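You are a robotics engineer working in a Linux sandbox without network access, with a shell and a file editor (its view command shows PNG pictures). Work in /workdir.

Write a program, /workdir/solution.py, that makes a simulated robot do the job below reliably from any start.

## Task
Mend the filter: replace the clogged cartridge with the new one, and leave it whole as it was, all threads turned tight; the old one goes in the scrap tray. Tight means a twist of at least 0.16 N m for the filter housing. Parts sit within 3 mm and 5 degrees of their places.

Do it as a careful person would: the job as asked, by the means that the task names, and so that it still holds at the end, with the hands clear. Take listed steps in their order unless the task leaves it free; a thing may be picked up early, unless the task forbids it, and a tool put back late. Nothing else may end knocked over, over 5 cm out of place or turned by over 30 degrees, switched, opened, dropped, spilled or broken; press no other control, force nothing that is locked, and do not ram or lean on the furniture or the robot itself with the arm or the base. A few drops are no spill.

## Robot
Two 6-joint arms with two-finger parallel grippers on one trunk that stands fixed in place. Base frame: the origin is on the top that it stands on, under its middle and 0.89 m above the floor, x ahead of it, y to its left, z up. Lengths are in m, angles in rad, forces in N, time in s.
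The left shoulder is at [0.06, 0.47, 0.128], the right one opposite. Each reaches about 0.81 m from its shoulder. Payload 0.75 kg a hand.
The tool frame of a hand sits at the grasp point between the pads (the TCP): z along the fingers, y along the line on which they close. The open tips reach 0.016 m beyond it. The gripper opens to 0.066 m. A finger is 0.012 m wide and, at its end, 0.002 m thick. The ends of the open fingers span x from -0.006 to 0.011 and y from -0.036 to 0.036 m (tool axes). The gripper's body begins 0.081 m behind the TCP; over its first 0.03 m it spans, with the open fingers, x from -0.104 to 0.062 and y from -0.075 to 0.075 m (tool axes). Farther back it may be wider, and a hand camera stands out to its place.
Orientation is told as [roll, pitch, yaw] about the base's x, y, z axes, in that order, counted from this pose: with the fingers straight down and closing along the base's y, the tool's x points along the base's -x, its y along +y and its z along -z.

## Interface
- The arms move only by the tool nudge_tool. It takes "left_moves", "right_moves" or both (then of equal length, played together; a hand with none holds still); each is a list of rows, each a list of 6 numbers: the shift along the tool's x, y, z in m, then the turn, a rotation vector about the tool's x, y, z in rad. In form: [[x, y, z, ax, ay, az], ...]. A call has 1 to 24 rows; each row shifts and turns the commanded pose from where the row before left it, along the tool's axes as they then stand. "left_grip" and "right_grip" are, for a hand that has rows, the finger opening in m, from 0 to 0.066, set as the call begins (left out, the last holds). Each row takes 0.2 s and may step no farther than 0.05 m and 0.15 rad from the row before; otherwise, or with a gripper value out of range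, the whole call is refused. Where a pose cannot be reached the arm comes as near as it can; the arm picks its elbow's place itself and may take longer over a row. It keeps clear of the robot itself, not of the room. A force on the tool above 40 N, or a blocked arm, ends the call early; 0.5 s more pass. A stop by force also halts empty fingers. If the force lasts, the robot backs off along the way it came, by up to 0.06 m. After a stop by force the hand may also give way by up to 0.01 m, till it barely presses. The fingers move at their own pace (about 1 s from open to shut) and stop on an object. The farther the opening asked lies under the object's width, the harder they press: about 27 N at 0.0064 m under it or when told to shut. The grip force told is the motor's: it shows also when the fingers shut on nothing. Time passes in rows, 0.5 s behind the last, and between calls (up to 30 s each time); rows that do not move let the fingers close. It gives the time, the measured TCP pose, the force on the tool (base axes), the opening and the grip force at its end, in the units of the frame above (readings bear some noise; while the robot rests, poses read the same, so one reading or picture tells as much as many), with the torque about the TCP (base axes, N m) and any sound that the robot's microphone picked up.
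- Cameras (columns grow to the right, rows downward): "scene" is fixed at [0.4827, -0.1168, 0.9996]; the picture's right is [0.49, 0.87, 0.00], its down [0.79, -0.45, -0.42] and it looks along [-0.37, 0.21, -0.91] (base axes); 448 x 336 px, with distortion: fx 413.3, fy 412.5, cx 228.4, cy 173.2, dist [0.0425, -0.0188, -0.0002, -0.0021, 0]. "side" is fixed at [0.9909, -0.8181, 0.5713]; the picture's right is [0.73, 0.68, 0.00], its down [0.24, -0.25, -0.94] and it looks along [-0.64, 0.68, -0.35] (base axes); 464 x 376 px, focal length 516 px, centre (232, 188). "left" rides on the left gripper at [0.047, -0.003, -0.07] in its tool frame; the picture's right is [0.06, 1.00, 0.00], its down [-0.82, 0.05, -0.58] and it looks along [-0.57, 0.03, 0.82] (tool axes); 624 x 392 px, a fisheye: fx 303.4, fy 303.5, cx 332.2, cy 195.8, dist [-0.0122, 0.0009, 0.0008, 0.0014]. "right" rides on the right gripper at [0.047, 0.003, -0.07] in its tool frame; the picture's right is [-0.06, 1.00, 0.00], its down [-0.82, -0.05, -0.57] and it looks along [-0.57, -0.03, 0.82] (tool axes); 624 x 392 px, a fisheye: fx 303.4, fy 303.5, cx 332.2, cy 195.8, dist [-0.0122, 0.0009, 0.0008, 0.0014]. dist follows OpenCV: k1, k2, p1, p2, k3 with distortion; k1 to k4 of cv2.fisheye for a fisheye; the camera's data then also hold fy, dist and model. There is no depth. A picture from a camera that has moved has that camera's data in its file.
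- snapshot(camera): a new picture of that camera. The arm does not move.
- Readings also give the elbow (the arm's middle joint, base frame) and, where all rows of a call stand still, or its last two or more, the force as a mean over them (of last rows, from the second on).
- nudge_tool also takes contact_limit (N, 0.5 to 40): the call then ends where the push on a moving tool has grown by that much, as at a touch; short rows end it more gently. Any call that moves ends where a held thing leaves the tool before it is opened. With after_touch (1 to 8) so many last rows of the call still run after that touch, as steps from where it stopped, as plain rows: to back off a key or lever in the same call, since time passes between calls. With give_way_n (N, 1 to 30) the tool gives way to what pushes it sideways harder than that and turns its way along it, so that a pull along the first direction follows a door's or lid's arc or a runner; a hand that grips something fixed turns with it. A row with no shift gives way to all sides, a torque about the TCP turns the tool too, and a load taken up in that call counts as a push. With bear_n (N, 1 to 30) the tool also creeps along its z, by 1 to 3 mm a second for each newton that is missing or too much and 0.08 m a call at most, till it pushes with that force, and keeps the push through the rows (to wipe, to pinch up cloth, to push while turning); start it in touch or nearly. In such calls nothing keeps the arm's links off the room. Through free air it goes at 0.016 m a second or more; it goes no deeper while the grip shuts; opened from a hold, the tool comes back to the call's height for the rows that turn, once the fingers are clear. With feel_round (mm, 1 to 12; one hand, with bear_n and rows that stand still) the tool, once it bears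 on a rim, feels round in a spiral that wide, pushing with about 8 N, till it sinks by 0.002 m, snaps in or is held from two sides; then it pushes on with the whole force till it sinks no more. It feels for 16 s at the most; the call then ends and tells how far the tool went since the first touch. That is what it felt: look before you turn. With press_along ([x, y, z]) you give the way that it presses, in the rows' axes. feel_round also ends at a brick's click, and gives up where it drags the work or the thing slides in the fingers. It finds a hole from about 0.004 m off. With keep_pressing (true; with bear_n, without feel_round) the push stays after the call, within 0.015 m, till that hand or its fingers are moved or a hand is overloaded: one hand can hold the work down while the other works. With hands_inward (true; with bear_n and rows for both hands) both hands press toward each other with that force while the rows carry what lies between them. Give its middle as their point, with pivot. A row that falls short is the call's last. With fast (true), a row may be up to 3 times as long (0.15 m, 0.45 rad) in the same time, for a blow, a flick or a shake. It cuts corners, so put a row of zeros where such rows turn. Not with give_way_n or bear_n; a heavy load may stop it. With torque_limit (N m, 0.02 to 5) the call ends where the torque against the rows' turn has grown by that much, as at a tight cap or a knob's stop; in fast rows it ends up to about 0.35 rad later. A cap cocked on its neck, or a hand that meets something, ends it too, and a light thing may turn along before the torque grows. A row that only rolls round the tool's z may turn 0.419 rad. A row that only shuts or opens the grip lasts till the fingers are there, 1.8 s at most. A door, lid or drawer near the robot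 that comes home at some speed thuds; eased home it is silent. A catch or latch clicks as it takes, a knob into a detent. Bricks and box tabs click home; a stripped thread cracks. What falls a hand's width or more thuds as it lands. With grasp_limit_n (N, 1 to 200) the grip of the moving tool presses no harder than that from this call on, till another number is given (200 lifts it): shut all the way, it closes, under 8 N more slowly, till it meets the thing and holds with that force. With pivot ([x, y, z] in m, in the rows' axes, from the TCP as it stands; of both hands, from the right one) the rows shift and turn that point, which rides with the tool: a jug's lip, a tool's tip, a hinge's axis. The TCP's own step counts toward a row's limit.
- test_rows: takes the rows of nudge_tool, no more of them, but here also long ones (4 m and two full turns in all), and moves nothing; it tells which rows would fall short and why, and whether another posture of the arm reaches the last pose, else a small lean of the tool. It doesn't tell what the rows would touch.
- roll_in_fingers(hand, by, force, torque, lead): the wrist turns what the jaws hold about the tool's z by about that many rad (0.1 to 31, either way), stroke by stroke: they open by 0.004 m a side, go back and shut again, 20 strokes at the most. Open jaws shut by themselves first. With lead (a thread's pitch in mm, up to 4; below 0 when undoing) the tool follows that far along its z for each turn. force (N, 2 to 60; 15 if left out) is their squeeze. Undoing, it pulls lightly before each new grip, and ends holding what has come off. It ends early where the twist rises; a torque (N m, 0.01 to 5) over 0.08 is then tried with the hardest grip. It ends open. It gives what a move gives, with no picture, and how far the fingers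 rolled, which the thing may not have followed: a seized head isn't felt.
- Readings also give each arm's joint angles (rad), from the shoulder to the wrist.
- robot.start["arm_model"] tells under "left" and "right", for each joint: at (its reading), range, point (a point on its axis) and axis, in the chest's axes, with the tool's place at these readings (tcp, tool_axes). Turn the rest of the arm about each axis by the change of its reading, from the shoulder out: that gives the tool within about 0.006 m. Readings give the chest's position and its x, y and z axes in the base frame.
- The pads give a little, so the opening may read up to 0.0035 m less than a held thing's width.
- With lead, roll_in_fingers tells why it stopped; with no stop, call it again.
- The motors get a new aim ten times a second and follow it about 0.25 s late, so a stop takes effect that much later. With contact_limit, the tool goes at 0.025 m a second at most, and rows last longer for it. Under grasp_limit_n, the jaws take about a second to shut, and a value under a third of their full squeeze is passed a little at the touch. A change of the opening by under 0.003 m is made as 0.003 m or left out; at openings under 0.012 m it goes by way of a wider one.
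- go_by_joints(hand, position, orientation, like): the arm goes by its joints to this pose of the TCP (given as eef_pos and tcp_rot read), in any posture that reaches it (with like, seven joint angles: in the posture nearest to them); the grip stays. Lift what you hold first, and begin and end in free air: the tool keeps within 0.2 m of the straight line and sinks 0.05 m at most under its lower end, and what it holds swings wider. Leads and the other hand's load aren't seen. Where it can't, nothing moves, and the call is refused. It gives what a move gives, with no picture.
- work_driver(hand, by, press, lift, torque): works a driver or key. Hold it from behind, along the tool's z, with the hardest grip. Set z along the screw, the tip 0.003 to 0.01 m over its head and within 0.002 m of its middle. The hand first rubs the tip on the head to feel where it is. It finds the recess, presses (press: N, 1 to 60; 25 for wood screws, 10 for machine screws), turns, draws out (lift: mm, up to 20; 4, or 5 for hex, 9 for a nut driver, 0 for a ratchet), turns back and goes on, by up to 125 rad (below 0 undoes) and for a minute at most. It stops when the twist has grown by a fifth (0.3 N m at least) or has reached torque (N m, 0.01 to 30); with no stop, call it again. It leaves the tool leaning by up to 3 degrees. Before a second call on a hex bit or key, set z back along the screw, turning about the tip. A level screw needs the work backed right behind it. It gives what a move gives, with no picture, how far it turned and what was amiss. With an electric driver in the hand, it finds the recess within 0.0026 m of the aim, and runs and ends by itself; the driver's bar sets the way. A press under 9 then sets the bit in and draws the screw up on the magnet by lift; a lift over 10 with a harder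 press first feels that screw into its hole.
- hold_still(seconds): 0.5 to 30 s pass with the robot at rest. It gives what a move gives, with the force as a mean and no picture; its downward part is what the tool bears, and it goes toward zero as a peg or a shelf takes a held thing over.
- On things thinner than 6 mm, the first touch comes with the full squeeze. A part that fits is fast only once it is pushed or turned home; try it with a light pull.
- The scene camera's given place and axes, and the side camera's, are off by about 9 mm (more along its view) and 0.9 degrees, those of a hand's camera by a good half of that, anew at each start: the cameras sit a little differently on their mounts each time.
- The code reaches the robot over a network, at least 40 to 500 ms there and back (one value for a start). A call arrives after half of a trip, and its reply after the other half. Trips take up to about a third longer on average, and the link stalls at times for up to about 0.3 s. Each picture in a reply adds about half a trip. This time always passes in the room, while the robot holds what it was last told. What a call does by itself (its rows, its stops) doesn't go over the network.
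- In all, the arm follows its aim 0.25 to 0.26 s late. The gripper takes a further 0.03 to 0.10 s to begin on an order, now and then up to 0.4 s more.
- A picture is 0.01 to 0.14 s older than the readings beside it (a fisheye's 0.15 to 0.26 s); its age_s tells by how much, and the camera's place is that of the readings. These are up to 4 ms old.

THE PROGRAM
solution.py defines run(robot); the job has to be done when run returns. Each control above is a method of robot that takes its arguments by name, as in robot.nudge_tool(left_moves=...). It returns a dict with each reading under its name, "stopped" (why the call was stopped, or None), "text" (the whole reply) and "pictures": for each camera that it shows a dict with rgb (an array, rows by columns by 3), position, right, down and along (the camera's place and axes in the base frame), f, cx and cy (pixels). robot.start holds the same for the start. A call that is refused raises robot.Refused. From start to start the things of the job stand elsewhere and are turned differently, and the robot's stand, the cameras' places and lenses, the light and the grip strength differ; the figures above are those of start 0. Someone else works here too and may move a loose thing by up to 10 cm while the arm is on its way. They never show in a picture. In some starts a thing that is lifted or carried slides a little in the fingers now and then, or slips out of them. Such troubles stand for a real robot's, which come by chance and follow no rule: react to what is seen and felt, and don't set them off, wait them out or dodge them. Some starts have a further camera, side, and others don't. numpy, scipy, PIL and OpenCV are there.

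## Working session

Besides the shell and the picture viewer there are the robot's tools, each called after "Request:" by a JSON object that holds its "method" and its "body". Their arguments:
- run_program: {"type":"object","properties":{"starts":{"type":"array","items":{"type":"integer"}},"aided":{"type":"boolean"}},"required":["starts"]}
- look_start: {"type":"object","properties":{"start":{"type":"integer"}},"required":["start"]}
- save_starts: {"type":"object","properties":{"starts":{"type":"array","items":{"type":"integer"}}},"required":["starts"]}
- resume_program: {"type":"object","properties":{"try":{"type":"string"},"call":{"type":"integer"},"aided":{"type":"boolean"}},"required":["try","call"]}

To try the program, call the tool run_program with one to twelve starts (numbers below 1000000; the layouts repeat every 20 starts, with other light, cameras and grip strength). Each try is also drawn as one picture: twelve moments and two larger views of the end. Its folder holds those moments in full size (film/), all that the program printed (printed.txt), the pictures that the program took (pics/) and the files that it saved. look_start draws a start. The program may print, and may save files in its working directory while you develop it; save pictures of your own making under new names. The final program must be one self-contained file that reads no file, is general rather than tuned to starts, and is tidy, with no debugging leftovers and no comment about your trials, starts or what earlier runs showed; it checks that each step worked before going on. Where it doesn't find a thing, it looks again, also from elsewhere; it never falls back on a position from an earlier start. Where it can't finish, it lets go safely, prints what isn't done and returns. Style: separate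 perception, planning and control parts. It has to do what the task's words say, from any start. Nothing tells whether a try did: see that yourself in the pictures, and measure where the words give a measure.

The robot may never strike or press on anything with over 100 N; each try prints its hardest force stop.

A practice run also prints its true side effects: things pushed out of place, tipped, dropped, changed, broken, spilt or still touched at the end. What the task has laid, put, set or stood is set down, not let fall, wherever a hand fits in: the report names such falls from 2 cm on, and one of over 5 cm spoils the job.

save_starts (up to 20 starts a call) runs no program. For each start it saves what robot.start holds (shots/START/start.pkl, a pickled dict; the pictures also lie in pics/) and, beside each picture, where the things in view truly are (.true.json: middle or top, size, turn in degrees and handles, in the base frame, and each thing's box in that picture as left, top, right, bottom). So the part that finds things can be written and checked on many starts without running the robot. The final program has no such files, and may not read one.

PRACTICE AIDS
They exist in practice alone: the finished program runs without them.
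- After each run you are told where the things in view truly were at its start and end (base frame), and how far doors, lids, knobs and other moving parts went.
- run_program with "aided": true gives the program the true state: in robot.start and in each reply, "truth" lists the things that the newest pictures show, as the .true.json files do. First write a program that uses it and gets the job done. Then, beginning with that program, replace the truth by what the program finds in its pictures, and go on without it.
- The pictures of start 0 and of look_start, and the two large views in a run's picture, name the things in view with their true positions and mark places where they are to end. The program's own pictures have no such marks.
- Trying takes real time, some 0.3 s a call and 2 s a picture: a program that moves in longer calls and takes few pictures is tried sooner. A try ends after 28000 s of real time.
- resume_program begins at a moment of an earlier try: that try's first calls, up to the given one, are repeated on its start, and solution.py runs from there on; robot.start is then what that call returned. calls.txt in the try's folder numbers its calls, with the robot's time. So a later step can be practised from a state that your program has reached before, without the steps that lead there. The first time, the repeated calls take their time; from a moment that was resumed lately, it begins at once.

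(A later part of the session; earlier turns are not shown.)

View /workdir/v/m5.png

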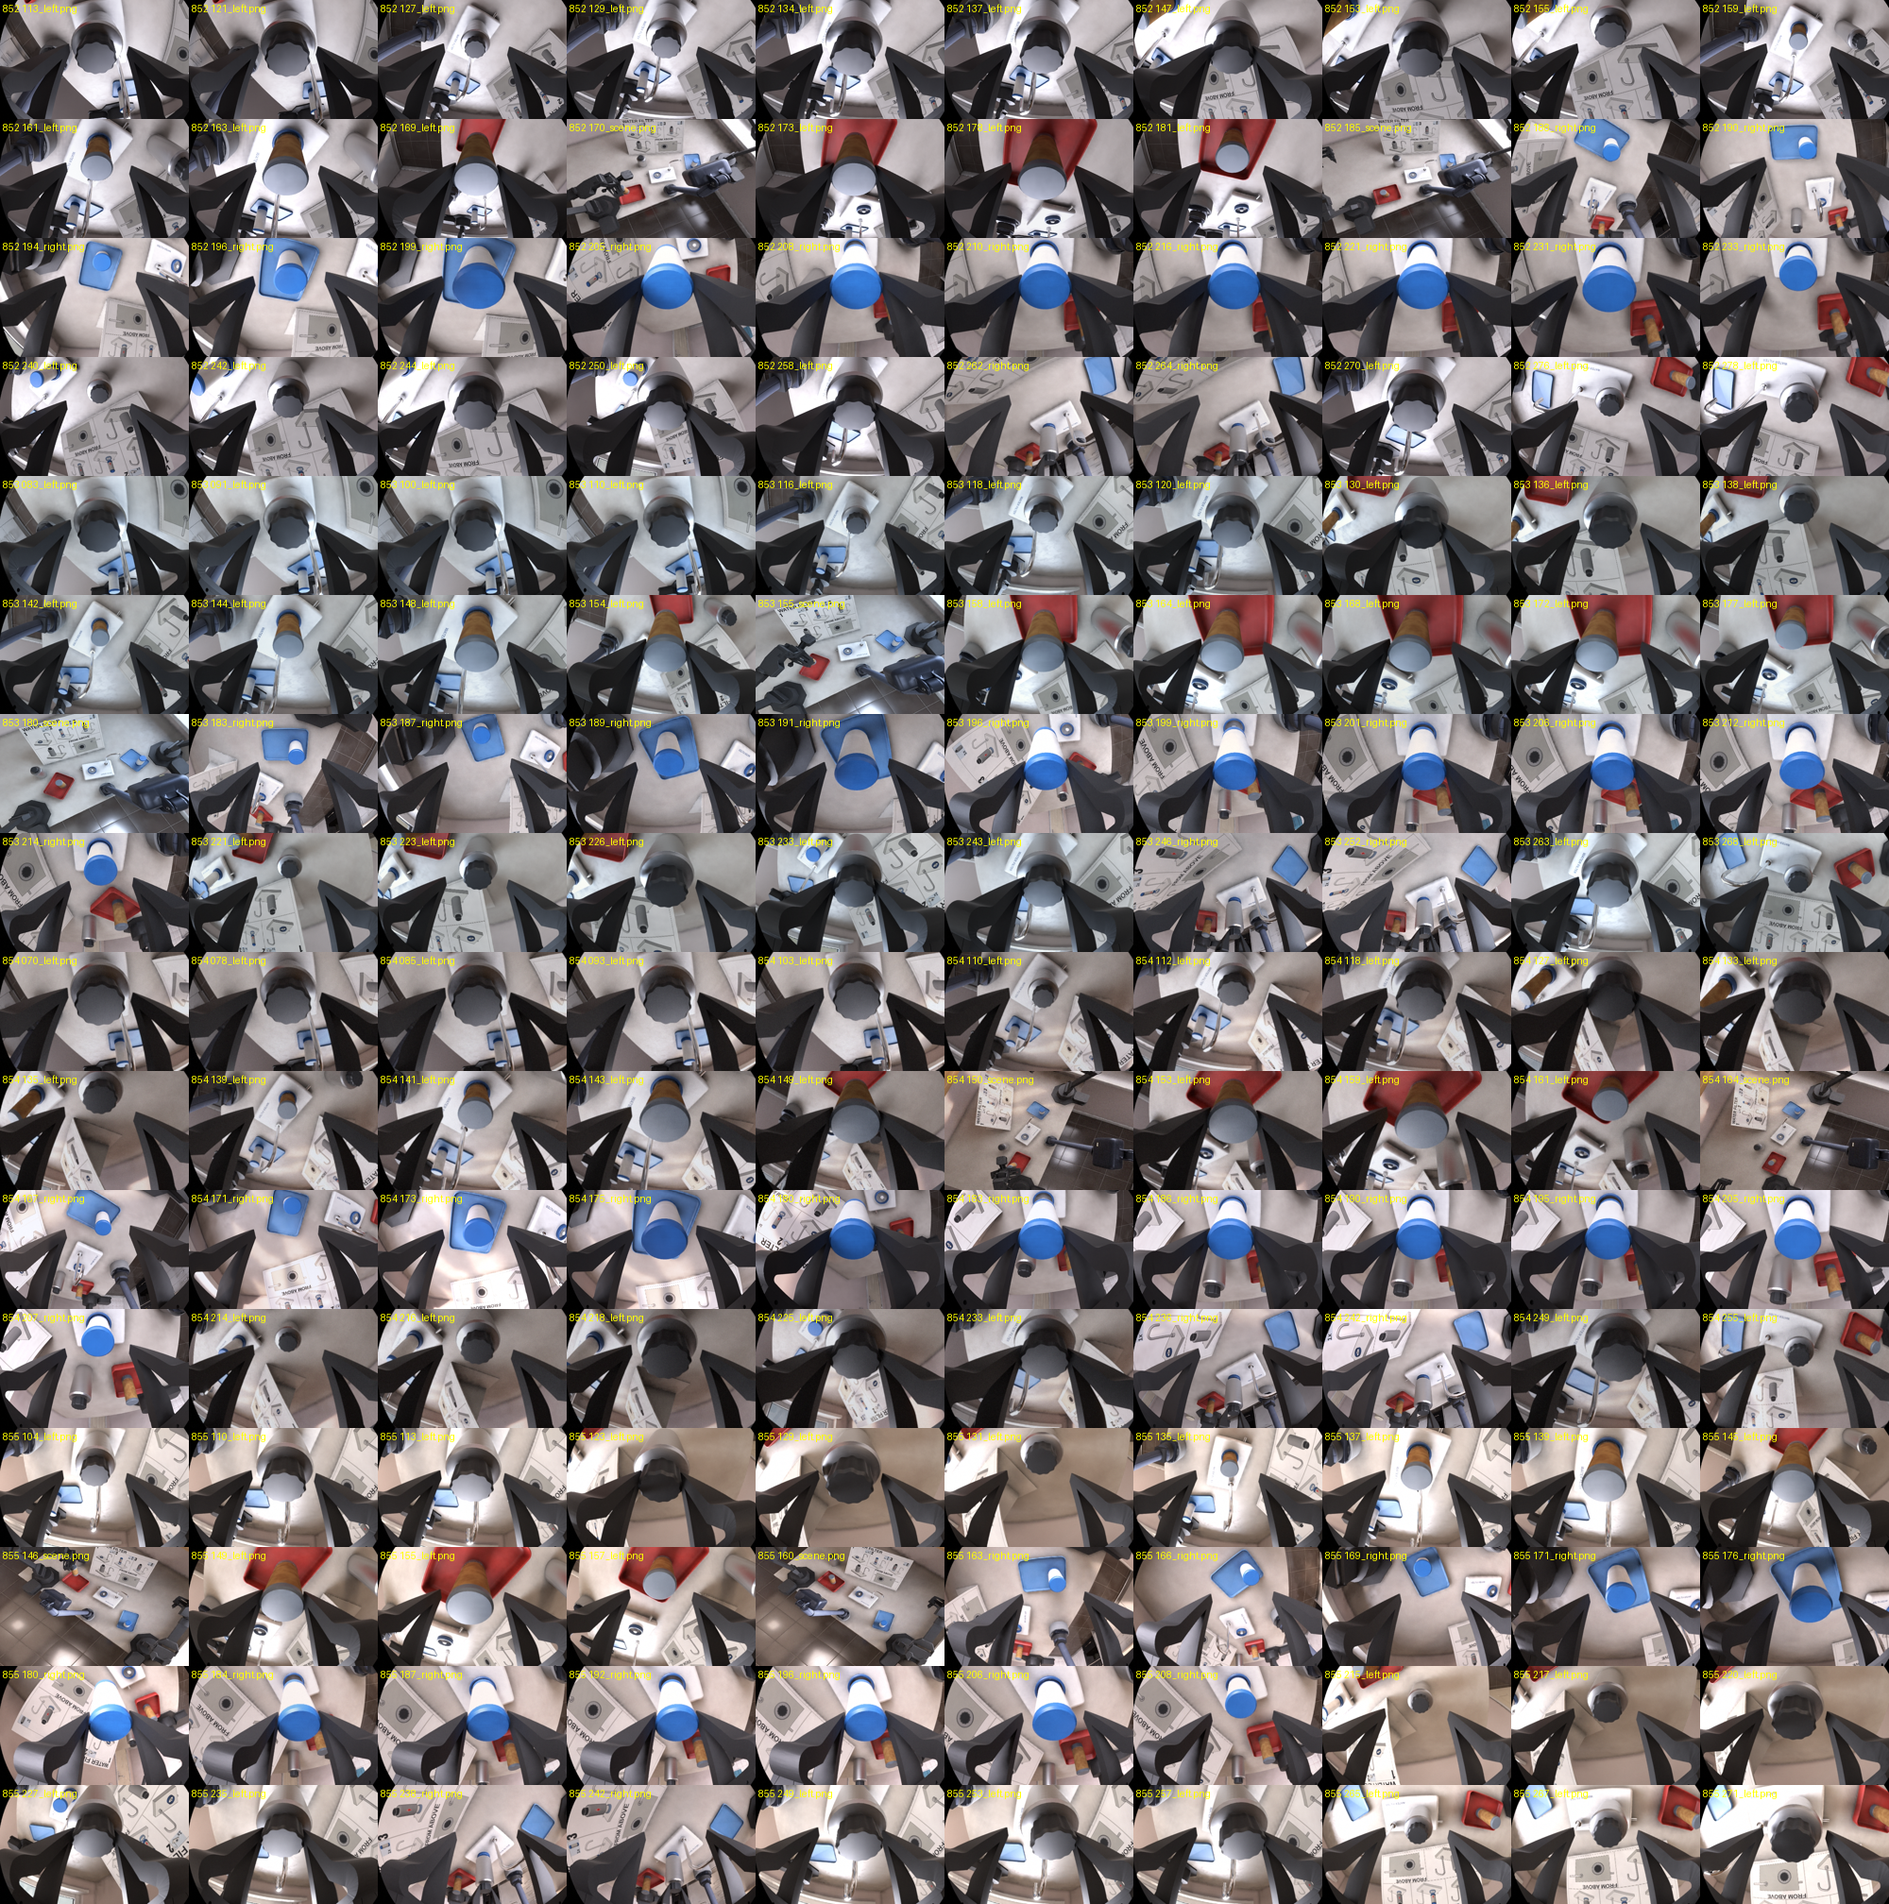

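View /workdir/v/m6.png

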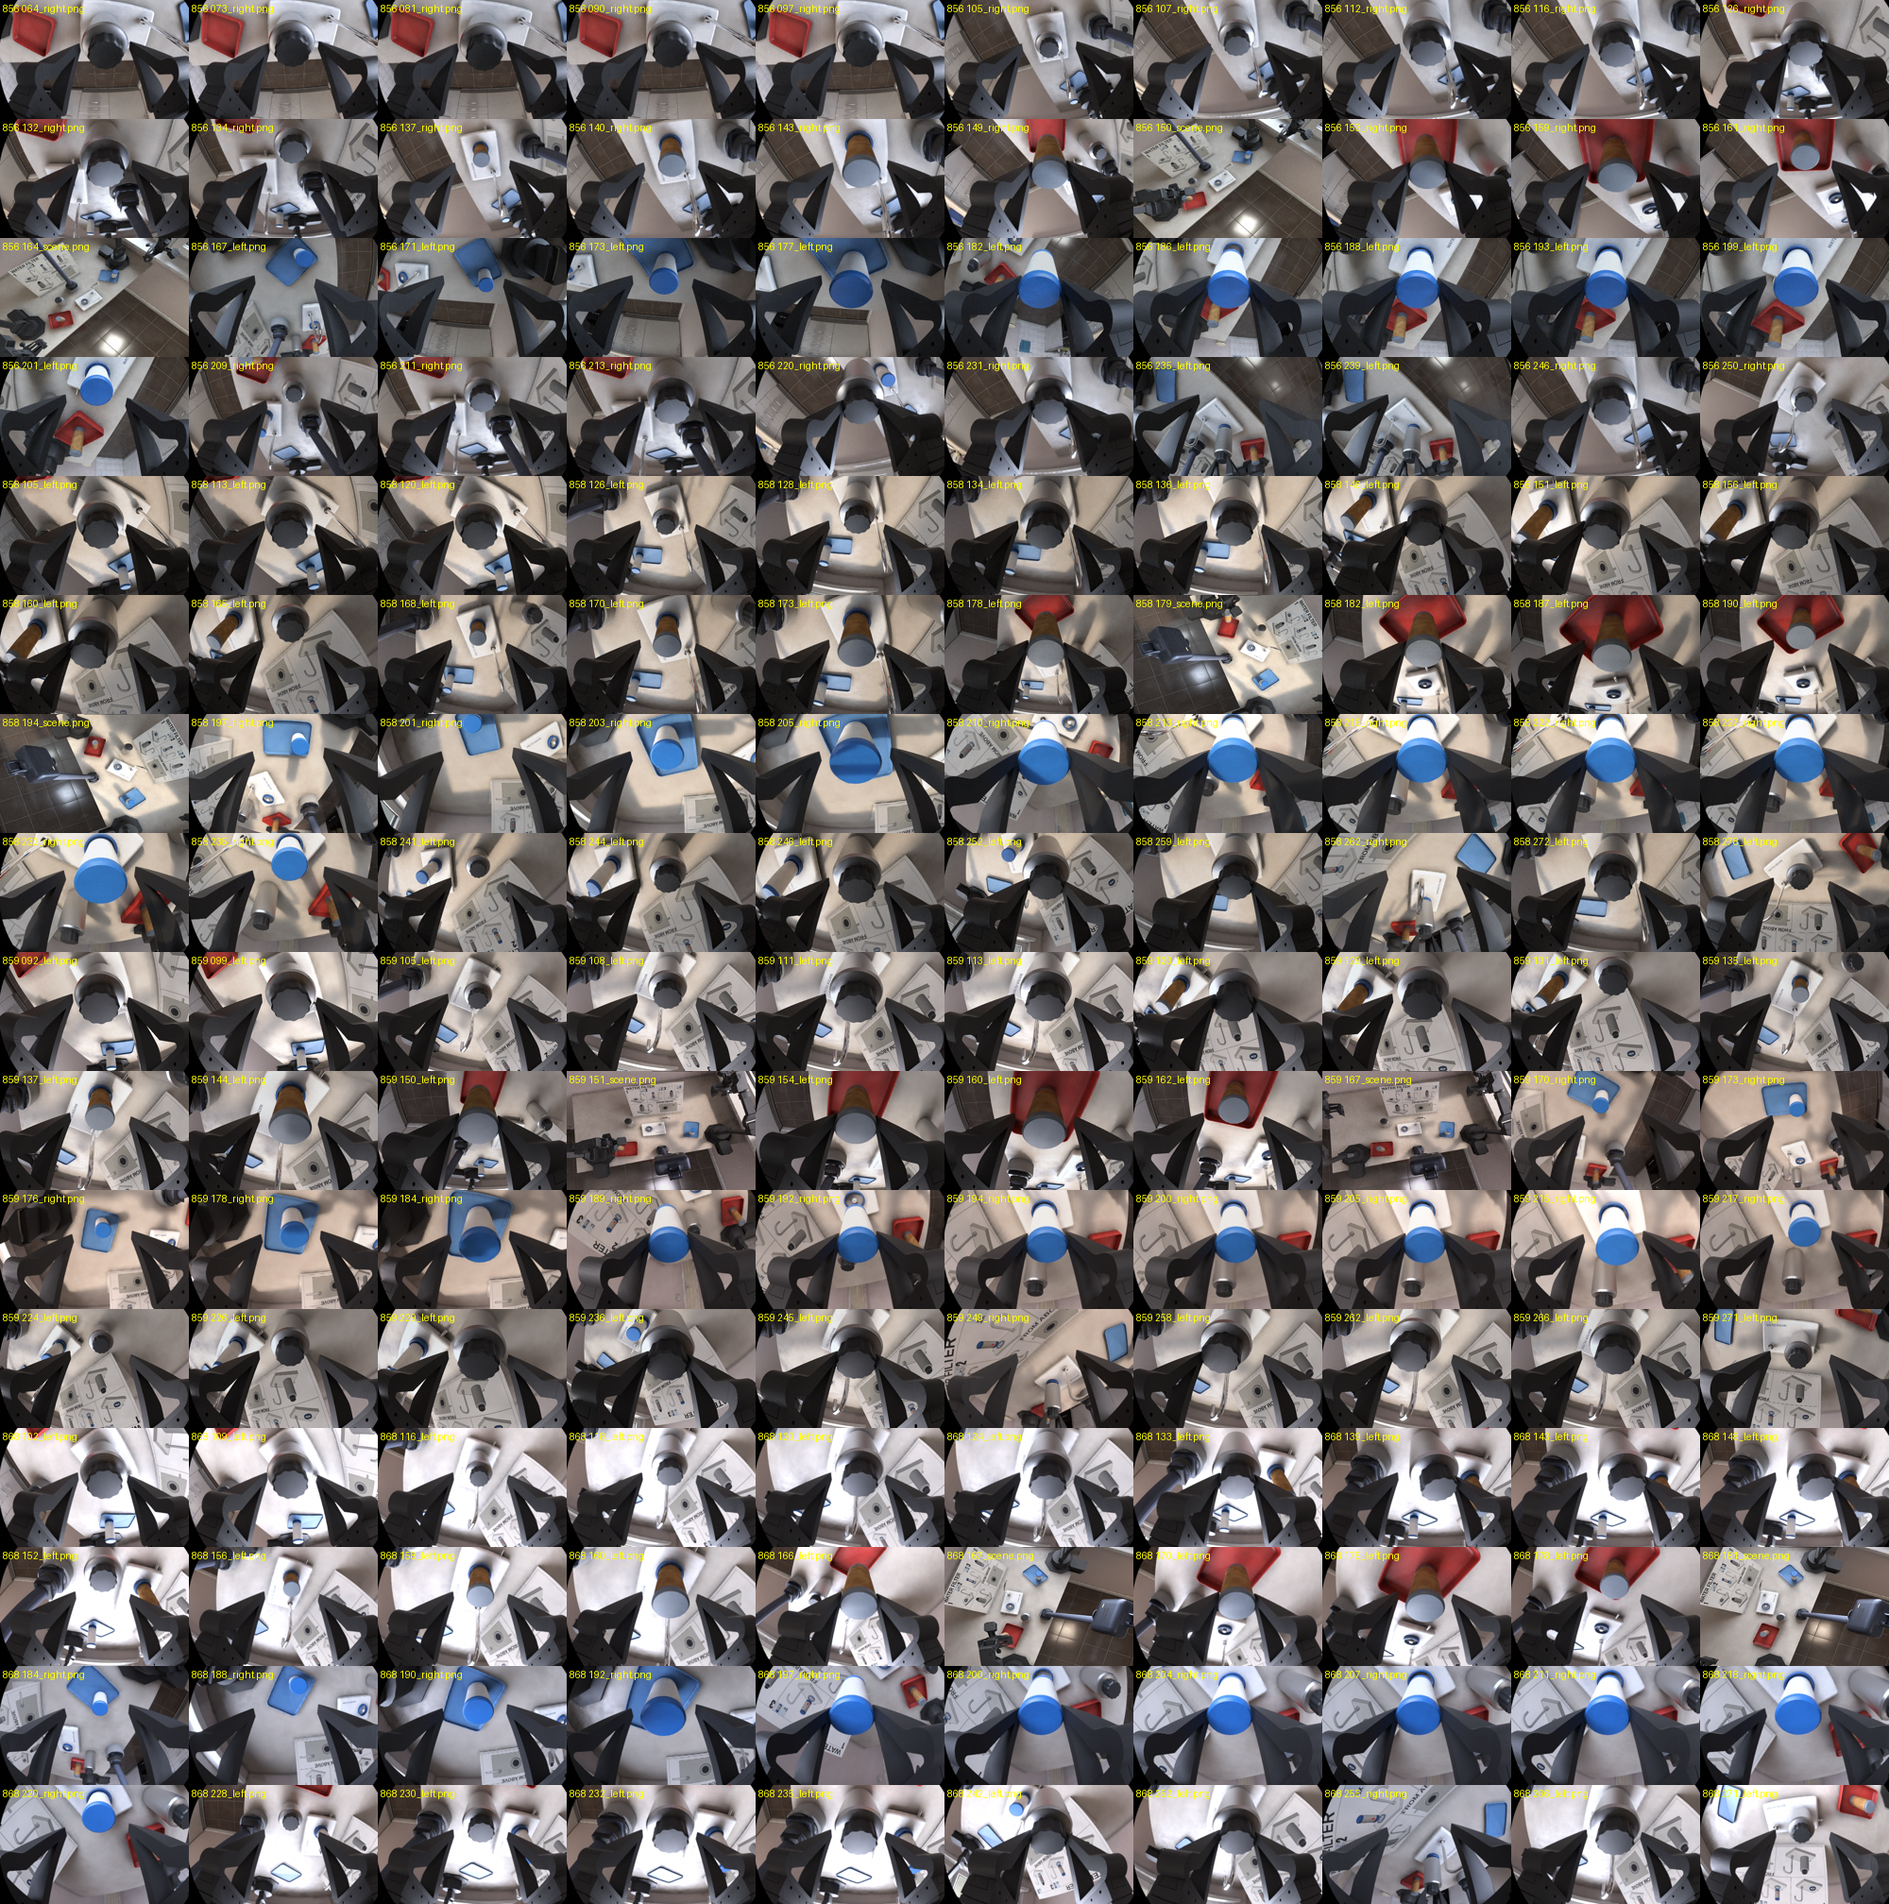

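Request:
{"method": "resume_program", "body": {"try": "057_start851", "call": 392}}

```text
start 851: the program ran to its end; ended at 738 s after 22 calls; force stops 0; side effects: none; picture: runs/058_start851/film.png
truly, at the start (base frame, m): water filter base middle [0.186, 0.033, 0.098], turned 81.0 degrees; new cartridge middle [0.125, 0.259, 0.057], turned 80.0 degrees; filter housing middle [0.179, -0.012, 0.093], turned 81.0 degrees; scrap top [0.097, -0.231, 0.004], turned 77.0 degrees; blue saucer tray middle [0.088, 0.265, 0.006], turned 80.0 degrees; scrap tray middle [0.097, -0.231, 0.015], turned 77.0 degrees
truly, at the end (base frame, m): water filter base middle [0.186, 0.033, 0.098], turned 81.0 degrees; new cartridge middle [0.179, -0.012, 0.078], turned 2.0 degrees; filter housing middle [0.179, -0.012, 0.094], turned -123.0 degrees; clogged cartridge middle [0.101, -0.236, 0.057], turned 89.0 degrees; scrap top [0.097, -0.231, 0.004], turned 77.0 degrees; scrap tray middle [0.097, -0.231, 0.015], turned 77.0 degrees; blue saucer tray middle [0.088, 0.265, 0.006], turned 80.0 degrees; water filter leaflet middle [-0.212, 0.027, 0.133], turned 95.0 degrees
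at the last turn (-0.397, 1.131, 0.039)
undoing [(0.365, 1.124, 0.039), (0.281, 1.079, 0.039), (0.303, 1.04, 0.039), (0.25, 0.998, 0.039), (0.231, 0.96, 0.039), (0.199, 0.918, 0.039), (0.16, 0.876, 0.039), (0.151, 0.833, 0.039), (0.116, 0.791, 0.039), (0.126, 0.75, 0.039), (0.096, 0.71, 0.039), (0.138, 0.674, 0.039), (0.049, 0.632, 0.039), (0.147, 0.597, 0.039)]
free, undoing [(0.122, 0.534, 0.06), (0.078, 0.473, 0.06), (0.069, 0.415, 0.06)]
free, tightening [(-0.077, 0.463, 0.06), (-0.09, 0.527, 0.06), (-0.088, 0.586, 0.06), (-0.07, 0.646, 0.06)]
```

```bash
cd /workdir && cp dev/solution_057.py solution.py && cmp solution.py runs/057_start851/solution.py && echo restored
```

```text
restored
```

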